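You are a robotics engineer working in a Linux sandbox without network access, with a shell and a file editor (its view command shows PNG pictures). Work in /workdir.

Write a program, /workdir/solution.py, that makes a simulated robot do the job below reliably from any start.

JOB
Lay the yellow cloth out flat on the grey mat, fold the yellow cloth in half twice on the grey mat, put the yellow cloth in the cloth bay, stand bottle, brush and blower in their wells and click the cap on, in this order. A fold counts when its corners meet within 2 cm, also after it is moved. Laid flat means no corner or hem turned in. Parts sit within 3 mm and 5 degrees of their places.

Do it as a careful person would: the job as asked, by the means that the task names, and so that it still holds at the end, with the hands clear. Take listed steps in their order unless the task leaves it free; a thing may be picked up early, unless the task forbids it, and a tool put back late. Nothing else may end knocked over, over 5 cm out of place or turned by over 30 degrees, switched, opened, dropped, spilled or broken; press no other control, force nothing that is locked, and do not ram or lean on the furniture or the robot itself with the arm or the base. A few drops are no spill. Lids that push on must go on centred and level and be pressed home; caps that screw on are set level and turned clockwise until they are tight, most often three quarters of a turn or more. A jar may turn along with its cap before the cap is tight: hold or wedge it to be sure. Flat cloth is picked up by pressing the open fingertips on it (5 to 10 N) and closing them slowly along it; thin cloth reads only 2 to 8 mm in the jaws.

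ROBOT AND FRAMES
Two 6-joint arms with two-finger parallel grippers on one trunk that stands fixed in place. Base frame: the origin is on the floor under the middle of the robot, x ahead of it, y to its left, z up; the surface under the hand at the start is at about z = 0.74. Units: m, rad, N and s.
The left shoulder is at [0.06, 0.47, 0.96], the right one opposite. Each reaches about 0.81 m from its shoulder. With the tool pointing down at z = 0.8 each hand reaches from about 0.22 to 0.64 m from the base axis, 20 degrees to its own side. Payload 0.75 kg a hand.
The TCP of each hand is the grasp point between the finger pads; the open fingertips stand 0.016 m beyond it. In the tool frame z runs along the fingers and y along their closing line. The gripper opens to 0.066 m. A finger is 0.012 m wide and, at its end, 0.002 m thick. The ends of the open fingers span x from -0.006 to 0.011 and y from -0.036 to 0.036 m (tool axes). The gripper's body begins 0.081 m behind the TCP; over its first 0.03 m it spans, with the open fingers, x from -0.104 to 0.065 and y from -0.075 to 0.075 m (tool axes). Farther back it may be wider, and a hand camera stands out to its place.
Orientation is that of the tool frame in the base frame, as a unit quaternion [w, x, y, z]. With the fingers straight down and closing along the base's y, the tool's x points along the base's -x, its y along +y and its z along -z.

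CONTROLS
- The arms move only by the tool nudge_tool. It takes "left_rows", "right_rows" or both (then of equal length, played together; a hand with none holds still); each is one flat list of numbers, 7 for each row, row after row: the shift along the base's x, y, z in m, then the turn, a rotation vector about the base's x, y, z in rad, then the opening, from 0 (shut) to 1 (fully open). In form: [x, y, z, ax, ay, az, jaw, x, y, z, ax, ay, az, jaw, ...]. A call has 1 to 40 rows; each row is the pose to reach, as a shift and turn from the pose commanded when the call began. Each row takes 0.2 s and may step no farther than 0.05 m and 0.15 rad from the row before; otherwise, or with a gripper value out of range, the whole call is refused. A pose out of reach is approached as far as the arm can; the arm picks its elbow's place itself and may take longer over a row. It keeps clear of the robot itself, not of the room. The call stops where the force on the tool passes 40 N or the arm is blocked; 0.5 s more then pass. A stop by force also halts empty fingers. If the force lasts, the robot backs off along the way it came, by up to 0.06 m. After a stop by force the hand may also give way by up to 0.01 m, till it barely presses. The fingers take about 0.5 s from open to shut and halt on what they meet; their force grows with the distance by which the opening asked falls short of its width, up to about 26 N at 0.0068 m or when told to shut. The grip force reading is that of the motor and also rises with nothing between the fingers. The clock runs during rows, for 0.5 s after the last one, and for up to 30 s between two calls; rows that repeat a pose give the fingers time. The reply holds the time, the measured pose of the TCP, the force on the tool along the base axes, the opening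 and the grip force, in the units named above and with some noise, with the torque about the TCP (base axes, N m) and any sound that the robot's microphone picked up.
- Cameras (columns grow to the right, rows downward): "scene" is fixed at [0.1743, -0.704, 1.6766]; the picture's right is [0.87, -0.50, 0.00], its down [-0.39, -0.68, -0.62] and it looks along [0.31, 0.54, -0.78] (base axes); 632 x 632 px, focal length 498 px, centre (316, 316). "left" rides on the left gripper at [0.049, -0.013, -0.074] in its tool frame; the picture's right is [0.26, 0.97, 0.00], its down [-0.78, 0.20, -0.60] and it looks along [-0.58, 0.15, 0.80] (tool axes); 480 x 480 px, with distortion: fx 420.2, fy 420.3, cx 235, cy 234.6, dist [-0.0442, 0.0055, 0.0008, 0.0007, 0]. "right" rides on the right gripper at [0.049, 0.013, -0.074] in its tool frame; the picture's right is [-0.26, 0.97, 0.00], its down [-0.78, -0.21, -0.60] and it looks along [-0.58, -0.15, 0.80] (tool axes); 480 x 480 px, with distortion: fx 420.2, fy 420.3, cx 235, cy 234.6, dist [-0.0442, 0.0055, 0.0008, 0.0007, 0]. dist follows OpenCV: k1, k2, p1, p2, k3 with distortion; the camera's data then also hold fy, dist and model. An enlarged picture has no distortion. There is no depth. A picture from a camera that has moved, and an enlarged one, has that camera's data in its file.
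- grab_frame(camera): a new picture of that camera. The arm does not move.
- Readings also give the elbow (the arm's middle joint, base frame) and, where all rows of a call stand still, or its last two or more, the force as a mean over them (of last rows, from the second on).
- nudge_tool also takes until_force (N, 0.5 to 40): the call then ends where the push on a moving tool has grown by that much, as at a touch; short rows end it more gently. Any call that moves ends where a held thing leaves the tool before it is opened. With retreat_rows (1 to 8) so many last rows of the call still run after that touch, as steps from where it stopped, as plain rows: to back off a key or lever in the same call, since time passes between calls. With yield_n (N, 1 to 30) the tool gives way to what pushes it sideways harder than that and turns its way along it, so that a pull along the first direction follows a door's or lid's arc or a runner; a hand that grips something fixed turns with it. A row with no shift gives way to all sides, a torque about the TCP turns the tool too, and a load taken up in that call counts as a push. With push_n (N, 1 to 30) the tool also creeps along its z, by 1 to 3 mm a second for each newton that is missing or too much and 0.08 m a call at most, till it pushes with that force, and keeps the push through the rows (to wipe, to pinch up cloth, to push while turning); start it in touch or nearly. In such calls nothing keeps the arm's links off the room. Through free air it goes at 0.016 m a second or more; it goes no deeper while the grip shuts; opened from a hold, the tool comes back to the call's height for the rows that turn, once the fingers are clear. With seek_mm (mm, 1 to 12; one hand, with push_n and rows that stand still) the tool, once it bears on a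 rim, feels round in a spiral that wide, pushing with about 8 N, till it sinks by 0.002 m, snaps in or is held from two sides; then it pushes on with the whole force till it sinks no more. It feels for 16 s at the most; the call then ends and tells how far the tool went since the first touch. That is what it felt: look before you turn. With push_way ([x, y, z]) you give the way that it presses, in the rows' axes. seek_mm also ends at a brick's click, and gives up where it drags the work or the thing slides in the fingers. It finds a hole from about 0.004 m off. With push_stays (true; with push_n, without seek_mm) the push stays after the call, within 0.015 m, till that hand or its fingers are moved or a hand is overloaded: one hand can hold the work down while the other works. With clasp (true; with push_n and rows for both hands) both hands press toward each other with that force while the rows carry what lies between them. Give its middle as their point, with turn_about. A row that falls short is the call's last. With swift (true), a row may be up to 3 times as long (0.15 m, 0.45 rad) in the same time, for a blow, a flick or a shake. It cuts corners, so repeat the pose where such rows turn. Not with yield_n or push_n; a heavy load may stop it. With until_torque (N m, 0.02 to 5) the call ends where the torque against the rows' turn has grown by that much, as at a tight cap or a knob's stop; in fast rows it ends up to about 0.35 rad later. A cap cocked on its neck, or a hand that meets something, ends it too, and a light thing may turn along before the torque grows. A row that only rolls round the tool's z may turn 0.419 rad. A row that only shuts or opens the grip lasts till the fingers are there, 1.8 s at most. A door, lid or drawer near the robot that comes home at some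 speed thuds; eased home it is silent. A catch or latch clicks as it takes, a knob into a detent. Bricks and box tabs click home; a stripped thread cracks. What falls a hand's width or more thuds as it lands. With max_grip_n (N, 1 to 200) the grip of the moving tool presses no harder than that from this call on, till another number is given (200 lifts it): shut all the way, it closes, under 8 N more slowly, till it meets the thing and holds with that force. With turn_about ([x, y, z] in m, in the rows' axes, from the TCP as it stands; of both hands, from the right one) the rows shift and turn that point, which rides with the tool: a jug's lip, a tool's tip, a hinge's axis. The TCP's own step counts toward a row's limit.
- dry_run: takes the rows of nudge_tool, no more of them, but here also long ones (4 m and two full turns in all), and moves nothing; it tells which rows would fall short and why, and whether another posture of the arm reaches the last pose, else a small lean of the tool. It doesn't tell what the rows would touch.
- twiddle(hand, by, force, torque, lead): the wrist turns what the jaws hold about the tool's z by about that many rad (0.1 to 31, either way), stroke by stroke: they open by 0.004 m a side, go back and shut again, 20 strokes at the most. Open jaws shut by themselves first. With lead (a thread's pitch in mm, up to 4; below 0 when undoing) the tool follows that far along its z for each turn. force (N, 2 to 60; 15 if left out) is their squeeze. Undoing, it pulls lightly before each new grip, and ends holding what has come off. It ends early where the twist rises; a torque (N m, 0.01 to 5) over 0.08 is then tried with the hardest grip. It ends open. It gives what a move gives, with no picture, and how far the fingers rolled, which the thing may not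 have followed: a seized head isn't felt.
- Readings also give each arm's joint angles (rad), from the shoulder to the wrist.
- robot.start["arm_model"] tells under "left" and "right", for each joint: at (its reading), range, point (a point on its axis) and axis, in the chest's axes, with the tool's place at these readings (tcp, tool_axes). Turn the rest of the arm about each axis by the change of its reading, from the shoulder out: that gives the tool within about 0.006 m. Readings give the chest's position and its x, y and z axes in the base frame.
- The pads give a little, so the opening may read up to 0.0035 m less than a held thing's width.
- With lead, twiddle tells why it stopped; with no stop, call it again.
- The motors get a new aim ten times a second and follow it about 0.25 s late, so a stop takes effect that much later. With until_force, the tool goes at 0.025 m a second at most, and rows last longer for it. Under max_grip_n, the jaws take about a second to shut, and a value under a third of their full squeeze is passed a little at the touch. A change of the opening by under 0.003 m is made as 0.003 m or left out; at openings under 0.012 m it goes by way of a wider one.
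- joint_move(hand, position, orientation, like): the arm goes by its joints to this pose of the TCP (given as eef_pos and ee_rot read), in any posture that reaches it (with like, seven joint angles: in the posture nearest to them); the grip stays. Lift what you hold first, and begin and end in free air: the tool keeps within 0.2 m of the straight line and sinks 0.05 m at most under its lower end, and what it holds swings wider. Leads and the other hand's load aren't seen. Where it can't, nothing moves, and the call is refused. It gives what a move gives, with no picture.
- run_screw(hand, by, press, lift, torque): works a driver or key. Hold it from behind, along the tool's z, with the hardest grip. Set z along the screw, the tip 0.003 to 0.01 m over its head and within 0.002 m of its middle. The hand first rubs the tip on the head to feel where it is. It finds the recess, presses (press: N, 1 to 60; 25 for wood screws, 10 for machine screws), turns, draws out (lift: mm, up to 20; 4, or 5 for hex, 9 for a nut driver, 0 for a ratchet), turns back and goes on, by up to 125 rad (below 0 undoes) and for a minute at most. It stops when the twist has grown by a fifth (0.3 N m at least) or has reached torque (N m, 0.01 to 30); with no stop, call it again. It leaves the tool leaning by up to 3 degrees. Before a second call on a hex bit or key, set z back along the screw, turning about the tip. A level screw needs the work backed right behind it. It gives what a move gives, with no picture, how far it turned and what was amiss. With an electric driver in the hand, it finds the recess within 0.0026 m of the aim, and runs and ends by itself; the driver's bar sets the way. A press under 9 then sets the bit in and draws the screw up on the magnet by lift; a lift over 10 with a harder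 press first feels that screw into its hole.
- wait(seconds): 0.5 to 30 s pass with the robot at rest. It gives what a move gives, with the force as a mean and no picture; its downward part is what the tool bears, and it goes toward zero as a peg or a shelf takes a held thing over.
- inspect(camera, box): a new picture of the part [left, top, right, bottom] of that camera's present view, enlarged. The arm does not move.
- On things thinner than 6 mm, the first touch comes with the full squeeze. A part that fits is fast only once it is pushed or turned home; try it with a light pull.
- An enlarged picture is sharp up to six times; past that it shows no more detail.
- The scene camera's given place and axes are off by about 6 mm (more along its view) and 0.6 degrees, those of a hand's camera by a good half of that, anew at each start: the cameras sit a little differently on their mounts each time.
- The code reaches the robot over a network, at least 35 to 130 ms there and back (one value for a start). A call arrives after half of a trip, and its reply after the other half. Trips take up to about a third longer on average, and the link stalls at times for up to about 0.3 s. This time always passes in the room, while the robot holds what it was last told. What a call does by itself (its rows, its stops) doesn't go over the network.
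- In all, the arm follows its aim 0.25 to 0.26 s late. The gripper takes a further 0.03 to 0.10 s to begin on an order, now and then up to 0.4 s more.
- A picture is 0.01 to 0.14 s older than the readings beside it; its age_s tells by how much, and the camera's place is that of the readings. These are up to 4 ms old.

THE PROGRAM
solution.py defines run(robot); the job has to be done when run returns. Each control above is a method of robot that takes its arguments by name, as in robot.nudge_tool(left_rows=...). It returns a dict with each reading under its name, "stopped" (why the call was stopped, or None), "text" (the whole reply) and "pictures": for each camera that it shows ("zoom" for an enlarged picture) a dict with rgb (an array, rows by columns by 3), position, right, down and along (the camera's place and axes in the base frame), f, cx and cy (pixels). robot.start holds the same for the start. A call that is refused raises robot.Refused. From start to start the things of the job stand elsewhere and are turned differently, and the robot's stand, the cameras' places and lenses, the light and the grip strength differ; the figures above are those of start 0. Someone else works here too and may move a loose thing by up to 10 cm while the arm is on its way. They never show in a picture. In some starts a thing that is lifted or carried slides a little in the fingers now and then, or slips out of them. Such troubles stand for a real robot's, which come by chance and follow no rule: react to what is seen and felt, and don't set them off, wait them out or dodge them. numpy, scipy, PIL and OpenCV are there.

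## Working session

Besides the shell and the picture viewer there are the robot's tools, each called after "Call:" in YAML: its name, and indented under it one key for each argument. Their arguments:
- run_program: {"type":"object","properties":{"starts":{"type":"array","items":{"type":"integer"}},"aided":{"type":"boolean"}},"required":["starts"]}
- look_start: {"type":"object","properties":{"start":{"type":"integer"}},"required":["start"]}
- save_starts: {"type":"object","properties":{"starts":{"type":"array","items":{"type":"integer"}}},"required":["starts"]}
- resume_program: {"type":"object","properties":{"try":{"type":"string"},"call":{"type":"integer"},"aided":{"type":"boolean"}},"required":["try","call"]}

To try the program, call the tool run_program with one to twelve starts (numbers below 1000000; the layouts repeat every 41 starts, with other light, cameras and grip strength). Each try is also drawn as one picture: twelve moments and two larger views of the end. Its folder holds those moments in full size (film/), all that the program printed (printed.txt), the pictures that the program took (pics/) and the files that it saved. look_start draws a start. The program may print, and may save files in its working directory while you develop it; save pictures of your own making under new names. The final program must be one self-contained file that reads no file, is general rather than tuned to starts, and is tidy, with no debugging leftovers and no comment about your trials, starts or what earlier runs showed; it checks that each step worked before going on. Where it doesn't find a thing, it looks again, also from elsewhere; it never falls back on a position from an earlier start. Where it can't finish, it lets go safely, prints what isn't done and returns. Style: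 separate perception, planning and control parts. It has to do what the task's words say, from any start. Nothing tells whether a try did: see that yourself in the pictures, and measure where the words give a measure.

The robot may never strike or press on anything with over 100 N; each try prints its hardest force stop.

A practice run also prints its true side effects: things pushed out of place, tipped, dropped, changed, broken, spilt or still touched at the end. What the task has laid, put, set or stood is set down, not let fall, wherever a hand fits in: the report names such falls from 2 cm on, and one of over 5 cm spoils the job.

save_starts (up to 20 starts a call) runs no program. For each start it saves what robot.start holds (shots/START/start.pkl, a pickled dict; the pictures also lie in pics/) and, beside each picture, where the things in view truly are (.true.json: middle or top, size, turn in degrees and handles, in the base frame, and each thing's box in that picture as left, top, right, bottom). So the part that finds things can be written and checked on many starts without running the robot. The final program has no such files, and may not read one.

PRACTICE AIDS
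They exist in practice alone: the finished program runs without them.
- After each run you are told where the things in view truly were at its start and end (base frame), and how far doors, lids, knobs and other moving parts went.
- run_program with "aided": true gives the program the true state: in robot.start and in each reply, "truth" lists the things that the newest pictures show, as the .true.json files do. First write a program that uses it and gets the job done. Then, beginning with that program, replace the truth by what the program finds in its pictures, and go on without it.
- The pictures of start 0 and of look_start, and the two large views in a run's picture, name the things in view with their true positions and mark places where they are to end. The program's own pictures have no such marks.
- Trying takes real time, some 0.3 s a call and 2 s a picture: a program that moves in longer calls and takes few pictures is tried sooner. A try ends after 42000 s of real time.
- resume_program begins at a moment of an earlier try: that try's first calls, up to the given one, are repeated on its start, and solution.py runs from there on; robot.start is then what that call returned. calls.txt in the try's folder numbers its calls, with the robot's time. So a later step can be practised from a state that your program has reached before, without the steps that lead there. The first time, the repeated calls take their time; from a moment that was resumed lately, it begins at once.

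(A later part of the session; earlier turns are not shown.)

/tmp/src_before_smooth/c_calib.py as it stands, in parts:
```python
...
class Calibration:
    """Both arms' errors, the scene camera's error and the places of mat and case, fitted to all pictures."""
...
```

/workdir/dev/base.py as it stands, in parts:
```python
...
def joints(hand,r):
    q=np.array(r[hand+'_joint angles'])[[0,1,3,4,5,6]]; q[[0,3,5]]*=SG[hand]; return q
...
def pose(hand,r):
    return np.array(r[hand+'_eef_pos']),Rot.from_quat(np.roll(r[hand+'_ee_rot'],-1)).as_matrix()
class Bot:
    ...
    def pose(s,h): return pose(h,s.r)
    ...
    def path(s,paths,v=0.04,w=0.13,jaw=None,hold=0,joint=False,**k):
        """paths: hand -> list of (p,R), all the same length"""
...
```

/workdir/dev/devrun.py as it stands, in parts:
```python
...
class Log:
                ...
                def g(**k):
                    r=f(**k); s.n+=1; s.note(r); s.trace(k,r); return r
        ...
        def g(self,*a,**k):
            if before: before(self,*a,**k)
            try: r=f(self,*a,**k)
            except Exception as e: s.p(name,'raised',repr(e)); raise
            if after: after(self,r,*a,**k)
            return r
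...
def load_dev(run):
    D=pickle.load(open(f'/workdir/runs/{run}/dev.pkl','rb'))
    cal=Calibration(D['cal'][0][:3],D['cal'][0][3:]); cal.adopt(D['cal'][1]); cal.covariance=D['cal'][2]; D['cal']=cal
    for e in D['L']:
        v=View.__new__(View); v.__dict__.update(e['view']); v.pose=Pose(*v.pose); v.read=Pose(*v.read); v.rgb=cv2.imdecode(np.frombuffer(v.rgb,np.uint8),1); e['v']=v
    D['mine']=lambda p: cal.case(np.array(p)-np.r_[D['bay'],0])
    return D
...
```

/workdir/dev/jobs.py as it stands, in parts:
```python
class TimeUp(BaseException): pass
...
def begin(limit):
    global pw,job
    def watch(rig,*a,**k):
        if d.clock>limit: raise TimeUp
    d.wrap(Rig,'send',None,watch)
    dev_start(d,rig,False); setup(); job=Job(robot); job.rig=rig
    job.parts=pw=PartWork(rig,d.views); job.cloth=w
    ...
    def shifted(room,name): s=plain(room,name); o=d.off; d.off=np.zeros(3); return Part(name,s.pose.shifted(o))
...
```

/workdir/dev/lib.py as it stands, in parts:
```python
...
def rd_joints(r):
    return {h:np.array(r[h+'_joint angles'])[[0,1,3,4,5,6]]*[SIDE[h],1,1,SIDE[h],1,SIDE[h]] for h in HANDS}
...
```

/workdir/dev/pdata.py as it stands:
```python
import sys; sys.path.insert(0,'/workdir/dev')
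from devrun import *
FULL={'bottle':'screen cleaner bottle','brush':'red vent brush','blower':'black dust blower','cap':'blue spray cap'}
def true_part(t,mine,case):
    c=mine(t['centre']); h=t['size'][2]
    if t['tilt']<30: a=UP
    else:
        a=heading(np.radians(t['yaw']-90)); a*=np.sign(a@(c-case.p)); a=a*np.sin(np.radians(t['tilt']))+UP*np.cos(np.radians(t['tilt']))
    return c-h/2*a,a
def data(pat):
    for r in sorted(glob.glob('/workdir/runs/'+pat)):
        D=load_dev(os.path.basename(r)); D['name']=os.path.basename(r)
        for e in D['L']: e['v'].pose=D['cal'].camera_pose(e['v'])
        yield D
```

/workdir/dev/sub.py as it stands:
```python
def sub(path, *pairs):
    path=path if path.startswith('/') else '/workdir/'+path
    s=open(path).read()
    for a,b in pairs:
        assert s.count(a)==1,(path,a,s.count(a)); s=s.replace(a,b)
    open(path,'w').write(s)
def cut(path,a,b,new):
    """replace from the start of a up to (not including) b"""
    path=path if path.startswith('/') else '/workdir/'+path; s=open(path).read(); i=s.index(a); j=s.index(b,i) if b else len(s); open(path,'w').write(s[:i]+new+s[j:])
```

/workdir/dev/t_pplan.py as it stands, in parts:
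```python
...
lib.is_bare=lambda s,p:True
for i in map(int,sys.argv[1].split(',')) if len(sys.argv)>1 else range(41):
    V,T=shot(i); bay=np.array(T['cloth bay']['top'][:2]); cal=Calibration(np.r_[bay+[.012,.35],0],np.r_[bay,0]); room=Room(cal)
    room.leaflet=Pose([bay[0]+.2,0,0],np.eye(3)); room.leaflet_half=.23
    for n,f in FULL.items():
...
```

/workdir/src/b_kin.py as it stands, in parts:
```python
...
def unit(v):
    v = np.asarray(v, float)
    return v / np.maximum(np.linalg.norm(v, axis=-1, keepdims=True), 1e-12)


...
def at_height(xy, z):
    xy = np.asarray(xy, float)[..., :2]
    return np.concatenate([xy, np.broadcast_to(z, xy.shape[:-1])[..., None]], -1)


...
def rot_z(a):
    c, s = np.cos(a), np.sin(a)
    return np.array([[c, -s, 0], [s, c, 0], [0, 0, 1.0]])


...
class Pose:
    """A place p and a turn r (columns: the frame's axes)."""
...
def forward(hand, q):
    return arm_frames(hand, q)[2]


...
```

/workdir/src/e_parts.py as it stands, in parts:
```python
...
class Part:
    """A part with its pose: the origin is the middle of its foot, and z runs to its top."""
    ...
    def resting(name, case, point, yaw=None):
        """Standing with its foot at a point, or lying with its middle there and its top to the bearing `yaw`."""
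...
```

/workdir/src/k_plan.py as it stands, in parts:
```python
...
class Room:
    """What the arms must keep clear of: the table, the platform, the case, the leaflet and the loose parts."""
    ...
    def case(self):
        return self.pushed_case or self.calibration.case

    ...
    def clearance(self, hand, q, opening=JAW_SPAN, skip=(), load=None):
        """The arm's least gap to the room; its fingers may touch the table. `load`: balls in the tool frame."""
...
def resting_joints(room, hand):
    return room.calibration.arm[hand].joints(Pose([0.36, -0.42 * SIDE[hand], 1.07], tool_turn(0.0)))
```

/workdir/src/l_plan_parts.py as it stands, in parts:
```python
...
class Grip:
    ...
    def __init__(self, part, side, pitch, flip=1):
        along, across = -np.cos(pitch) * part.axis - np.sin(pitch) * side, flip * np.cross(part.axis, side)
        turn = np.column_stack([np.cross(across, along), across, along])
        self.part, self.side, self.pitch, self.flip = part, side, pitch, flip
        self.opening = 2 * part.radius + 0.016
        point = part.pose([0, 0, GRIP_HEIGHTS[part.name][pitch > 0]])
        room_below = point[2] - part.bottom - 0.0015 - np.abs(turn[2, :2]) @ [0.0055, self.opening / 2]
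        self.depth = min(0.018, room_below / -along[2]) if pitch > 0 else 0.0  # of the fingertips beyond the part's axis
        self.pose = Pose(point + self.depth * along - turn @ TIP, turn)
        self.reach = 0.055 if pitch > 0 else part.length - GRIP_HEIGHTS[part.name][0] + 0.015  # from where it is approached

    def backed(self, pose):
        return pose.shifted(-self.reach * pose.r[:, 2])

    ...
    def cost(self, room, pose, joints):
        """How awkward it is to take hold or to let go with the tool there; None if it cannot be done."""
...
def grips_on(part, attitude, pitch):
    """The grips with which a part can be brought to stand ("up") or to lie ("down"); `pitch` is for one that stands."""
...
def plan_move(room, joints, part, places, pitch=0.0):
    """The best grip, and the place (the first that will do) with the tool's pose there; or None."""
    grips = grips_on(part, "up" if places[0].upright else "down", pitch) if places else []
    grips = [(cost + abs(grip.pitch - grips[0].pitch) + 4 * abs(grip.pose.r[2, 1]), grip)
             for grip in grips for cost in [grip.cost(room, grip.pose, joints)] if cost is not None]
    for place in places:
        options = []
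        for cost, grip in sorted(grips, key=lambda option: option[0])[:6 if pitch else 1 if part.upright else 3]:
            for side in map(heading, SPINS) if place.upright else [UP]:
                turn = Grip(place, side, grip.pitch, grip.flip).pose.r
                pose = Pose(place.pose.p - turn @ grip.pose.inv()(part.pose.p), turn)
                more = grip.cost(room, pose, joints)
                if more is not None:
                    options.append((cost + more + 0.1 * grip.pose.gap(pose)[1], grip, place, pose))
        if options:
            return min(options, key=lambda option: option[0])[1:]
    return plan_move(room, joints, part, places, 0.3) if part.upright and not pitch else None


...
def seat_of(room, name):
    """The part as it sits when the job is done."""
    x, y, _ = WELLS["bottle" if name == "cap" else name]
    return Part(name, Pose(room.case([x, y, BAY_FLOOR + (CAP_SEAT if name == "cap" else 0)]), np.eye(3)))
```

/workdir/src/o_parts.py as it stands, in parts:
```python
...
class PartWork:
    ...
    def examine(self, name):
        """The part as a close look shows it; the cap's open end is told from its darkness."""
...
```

```bash
cd /workdir/dev; cat > t_cap.py <<'E'
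from pdata import *
import lib
bay=np.array([.473,-.37]); cal=Calibration(np.r_[bay+[.012,.35],0],np.r_[bay,0]); room=Room(cal)
room.bay_filled=True
for n in WELLS: room.parts[n]=seat_of(room,n)
C=pickle.load(open('/workdir/runs/073_start171/calls.pkl','rb')); J=rd_joints(C[-1]['r']); print([r3(forward(h,J[h]).p) for h in HANDS])
room.leaflet=cal.mat@Pose([.25,.045,0],rot_z(-.13)); room.leaflet_half=.23
cap=Part.resting('cap',cal.case,cal.case([-.144,.03,0]),None); room.parts['cap']=cap
for J in (J,{h:resting_joints(room,h) for h in HANDS}):
    for pitch in (0,.3):
        G=grips_on(cap,'up',pitch); ok=[g for g in G if g.cost(room,g.pose,J) is not None]
        S=grips_on(seat_of(room,'cap'),'up',pitch); ok2=[g for g in S if g.cost(room,g.pose,J) is not None]
        print(pitch,len(G),len(ok),len(ok2))
    print(plan_move(room,J,cap,[seat_of(room,'cap')]) is not None)
E
python t_cap.py; grep -n -E "cap" ../runs/073_start171/log.txt | head | cut -c1-200; grep -n -A32 "^class Part" ../src/e_parts.py; grep -n -A22 "^def right_way_round" ../src/e_parts.py
```

```text
[[364, 415, 1076], [301, -336, 869]]
0 24 22 12
0.3 48 17 23
True
0 24 22 12
0.3 48 17 23
True
188:[509 846] examined cap [-144, 30] err [0.3, 0.1, -0.3] tilt 0 seen 0.2
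190:[513 852] examined cap [-144, 30] err [0.3, 0.0, -0.3] tilt 0 seen 0.2
29:class Part:
30-    """A part with its pose: the origin is the middle of its foot, and z runs to its top."""
31-
32-    def __init__(self, name, pose):
33-        self.name, self.pose, self.axis = name, pose, pose.r[:, 2]
34-        self.heights, self.radii, self.colours = (np.array(column) for column in zip(*PROFILES[name]))
35-        self.length, self.radius = self.heights[-1], self.radii.max()
36-        self.middle = pose([0, 0, self.length / 2])
37-        self.upright, self.lying = self.axis[2] > 0.9, abs(self.axis[2]) < 0.5
38-        self.bottom = (pose.p[2] + self.heights * self.axis[2] - self.radii * norm(self.axis[:2]))[:3].min()
39-
40-    @staticmethod
41-    def resting(name, case, point, yaw=None):
42-        """Standing with its foot at a point, or lying with its middle there and its top to the bearing `yaw`."""
43-        part = Part(name, Pose(point, np.eye(3)))
44-        floor = support_height(case, point, part.radius)
45-        if yaw is None:
46-            return Part(name, Pose(at_height(point, floor), np.eye(3)))
47-        turn = rot_z(yaw) @ rot_y(np.pi / 2)
48-        return Part(name, Pose(at_height(point, floor + part.radii[1]) - part.length / 2 * turn[:, 2], turn))
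49-
50-    def reversed(self):
51-        return Part(self.name, self.pose @ Pose([0, 0, self.length], np.diag([1.0, -1, -1])))
52-
53-    def distance(self, points):
54-        local = self.pose.inv()(points)
55-        beyond = np.column_stack([norm(local[:, :2]) - self.radius, np.abs(local[:, 2] - self.length / 2) - self.length / 2])
56-        return norm(np.maximum(beyond, 0)) + np.minimum(beyond.max(1), 0)
57-
58-    def hull(self):
59-        """Points on its surface, in its own frame."""
60-        heights = np.linspace(0.002, self.length, 2 + int(self.length / 0.02))
61-        return np.vstack([circle(0, 0, np.interp(height, self.heights, self.radii), height, 8) for height in heights])
346:def right_way_round(sights, cap, case):
347-    """The cap with its open end as its foot. An end that is not seen counts as half dark."""
348-    foot, top = end_darkness(sights, cap)
349-    if not cap.lying:
350-        hollow = np.nanmax([foot, top, 0.0]) > 0.5
351-        return cap.reversed() if hollow == cap.upright else cap
352-    inward = 0.1 * np.sign(cap.axis @ (cap.middle - case.p))
353-    return cap if np.nan_to_num(foot, nan=0.75) + inward > np.nan_to_num(top, nan=0.75) else cap.reversed()
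```

```bash
cd /workdir; cat > queue/all.py <<'E'
begin(999)
room=rig.room; room.bay_filled=True; cap=pw.examine('cap')
for n in WELLS: room.parts[n]=seat_of(room,n)
J=rig.joints
for pitch in (0,.3):
    G=grips_on(cap,'up',pitch); S=grips_on(seat_of(room,'cap'),'up',pitch)
    d.P(pitch,cap.upright,r3(cap.pose.p),len(G),sum(g.cost(room,g.pose,J) is not None for g in G),sum(g.cost(room,g.pose,J) is not None for g in S))
d.P(plan_move(room,J,cap,[seat_of(room,'cap')]) is not None)
E
```

```text
(no output)
```

Call:
run_program:
  starts: [171]
  aided: true

```text
start 171: the program ran to its end; ended at 42 s after 21 calls; force stops 0; side effects: none; picture: runs/077_start171/film.png
truly, at the start (base frame, m): yellow cloth middle [0.58, 0.338, 0.759], its own corners [[0.463, 0.362, 0.747], [0.513, 0.298, 0.741], [0.648, 0.248, 0.742], [0.602, 0.436, 0.741]], 28% lying open; grey mat top [0.485, -0.02, 0.74], turned -90.0 degrees; cloth bay top [0.473, -0.37, 0.752], turned -90.0 degrees; screen cleaner bottle middle [0.307, -0.289, 0.799], turned -148.0 degrees; red vent brush middle [0.304, -0.39, 0.79], turned 98.0 degrees; black dust blower middle [0.328, -0.486, 0.798], turned -170.0 degrees; blue spray cap middle [0.329, -0.34, 0.762], turned -90.0 degrees; cleaning board middle [0.467, -0.37, 0.744], turned -90.0 degrees; blue cleaning case middle [0.502, -0.37, 0.762], turned -90.0 degrees
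truly, at the end (base frame, m): yellow cloth middle [0.58, 0.338, 0.759], its own corners [[0.463, 0.362, 0.747], [0.513, 0.298, 0.741], [0.648, 0.248, 0.742], [0.602, 0.436, 0.741]], 28% lying open; grey mat top [0.485, -0.02, 0.74], turned -90.0 degrees; cloth bay top [0.473, -0.37, 0.752], turned -90.0 degrees; screen cleaner bottle middle [0.307, -0.289, 0.799], turned -148.0 degrees; red vent brush middle [0.304, -0.39, 0.79], turned 98.0 degrees; black dust blower middle [0.328, -0.486, 0.798], turned -170.0 degrees; blue spray cap middle [0.329, -0.34, 0.762], turned -90.0 degrees; cleaning board middle [0.467, -0.37, 0.744], turned -90.0 degrees; blue cleaning case middle [0.502, -0.37, 0.762], turned -90.0 degrees; white lead plug middle [0.596, -0.543, 0.752], turned 0.0 degrees; grey lead plug middle [0.583, -0.603, 0.752], turned -2.0 degrees; blue lead plug middle [0.553, -0.658, 0.752], turned -4.0 degrees; white lead middle [0.69, -0.543, 0.751]
None 14:06:16
[42] 0 True [333, -340, 748] 24 22 0
[42] 0.3 True [333, -340, 748] 48 0 21
[42] False
real 105
```

```bash
cd /workdir/dev; cat > t_cap.py <<'E'
from devrun import *
D=load_dev('077_start171'); cal=D['cal']; room=Room(cal); room.leaflet,room.leaflet_half=Pose(*D['leaflet']),LEAFLET_HALF+.02
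room.bay_filled=True
for n in WELLS: room.parts[n]=seat_of(room,n)
J={h:resting_joints(room,h) for h in HANDS}; arm=cal.arm['right']
cap=Part.resting('cap',cal.case,cal.case([-.144,.03,0]),None); room.parts['cap']=cap
for pitch in (0,.15,.3):
  for what,part in (('pick',cap),('seat',seat_of(room,'cap'))):
    why={}
    for g in grips_on(part,'up',pitch):
        r='ok'
        for nm,P in (('grip',g.pose),('back',g.backed(g.pose)),('carry',g.pose.shifted(CARRY*UP))):
            q=arm.joints(P)
            if q is None: r=nm+' reach'
            elif q[4]<LEAST_WRIST_BEND: r=nm+' wrist'
            elif arm.joints(P.shifted(0.016*unit(at_height(P.p-SHOULDER['right'],0)))) is None: r=nm+' farther'
            elif room.clearance('right',q,g.opening,('cap',))<.002+.001*(nm!='grip'): r=nm+' clear %.1f'%(1000*room.clearance('right',q,g.opening,('cap',)))
            else: continue
            break
        why[r]=why.get(r,0)+1
    print(pitch,what,why)
E
python t_cap.py
```

```text
0 pick {'ok': 22, 'grip reach': 2}
0 seat {'back farther': 9, 'carry farther': 13, 'grip reach': 2}
0.15 pick {'ok': 23, 'grip clear 1.9': 22, 'grip reach': 3}
0.15 seat {'grip reach': 10, 'grip farther': 10, 'back farther': 7, 'ok': 20, 'carry farther': 1}
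0.3 pick {'ok': 18, 'grip clear 1.8': 17, 'grip reach': 3, 'grip clear 1.6': 2, 'grip wrist': 8}
0.3 seat {'grip reach': 19, 'grip farther': 4, 'back farther': 4, 'ok': 21}
```

```bash
cd /workdir; python - <<'E'
import sys; sys.path.insert(0,'dev')
from sub import *
sub('src/l_plan_parts.py',("part.bottom - 0.0015 - np.abs","part.bottom - (0.0035 if part.upright else 0.0015) - np.abs"),
("    return plan_move(room, joints, part, places, 0.3) if part.upright and not pitch else None","    return plan_move(room, joints, part, places, pitch + 0.2) if part.upright and pitch < 0.5 else None"))
sub('dev/t_pplan.py',("room=Room(cal)\n","cal.arm=ARMS[(i+K)%len(ARMS)]; room=Room(cal)\n"),("for i in map(int","from devrun import load_dev\nARMS=[load_dev(r)['cal'].arm for r in ('077_start171','075_start188','075_start137','075_start178','075_start190')]; K=int(os.environ.get('K',0))\nfor i in map(int"),("bay[0]+.2,0,0","bay[0]+.2,bay[1]+.37,0"))
E
cd dev; (K=3 python t_pplan.py > /tmp/p3.txt 2>&1 &); K=0 timeout 560 python t_pplan.py > /tmp/p0.txt 2>&1; sleep 5; wc -l /tmp/p0.txt /tmp/p3.txt; grep -h -E "FAIL|Error" /tmp/p0.txt /tmp/p3.txt | cut -c1-250; grep -h "^7 " /tmp/p0.txt /tmp/p3.txt; cat /tmp/p0.txt /tmp/p3.txt | grep -o -E "[a-z]{3}=\(0\.[0-9]+" | sort | uniq -c
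```

```text
   41 /tmp/p0.txt
   41 /tmp/p3.txt
   82 total
7 2s bot^(0.00 0.0 0.2 h143 @[-160, -200]) | bot=(0.00 0.1 0.4 h70) bru=(0.00 0.1 1.0 h69) blo=(0.00 0.0 1.0 h67) cap=(0.00 0.7 1.4 h138)
7 3s bot^(0.00 0.0 0.1 h143 @[-160, -200]) | bot=(0.00 0.1 0.4 h70) bru=(0.00 0.0 1.0 h69) blo=(0.00 0.0 1.0 h67) cap=(0.20 1.3 1.5 h133)
     82 blo=(0.00
     82 bot=(0.00
     82 bru=(0.00
     77 cap=(0.00
      1 cap=(0.20
      2 cap=(0.95
```

```bash
cd /workdir; ls; wc -l src/*.py; cat queue/all.py | head -30
```

```text
dev
pics
queue
runs
shots
solution.py
src
src_048
src_049
src_051
src_052
src_053
src_062
src_067
src_073
start0
    57 src/a_head.py
   187 src/b_kin.py
   458 src/c_calib.py
   220 src/d_cloth.py
   353 src/e_parts.py
   155 src/k_plan.py
   465 src/l_plan_cloth.py
   111 src/l_plan_parts.py
   234 src/m_control.py
   587 src/n_cloth.py
   279 src/o_parts.py
    52 src/p_survey.py
   100 src/q_job.py
  3258 total
begin(999)
room=rig.room; room.bay_filled=True; cap=pw.examine('cap')
for n in WELLS: room.parts[n]=seat_of(room,n)
J=rig.joints
for pitch in (0,.3):
    G=grips_on(cap,'up',pitch); S=grips_on(seat_of(room,'cap'),'up',pitch)
    d.P(pitch,cap.upright,r3(cap.pose.p),len(G),sum(g.cost(room,g.pose,J) is not None for g in G),sum(g.cost(room,g.pose,J) is not None for g in S))
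d.P(plan_move(room,J,cap,[seat_of(room,'cap')]) is not None)
```

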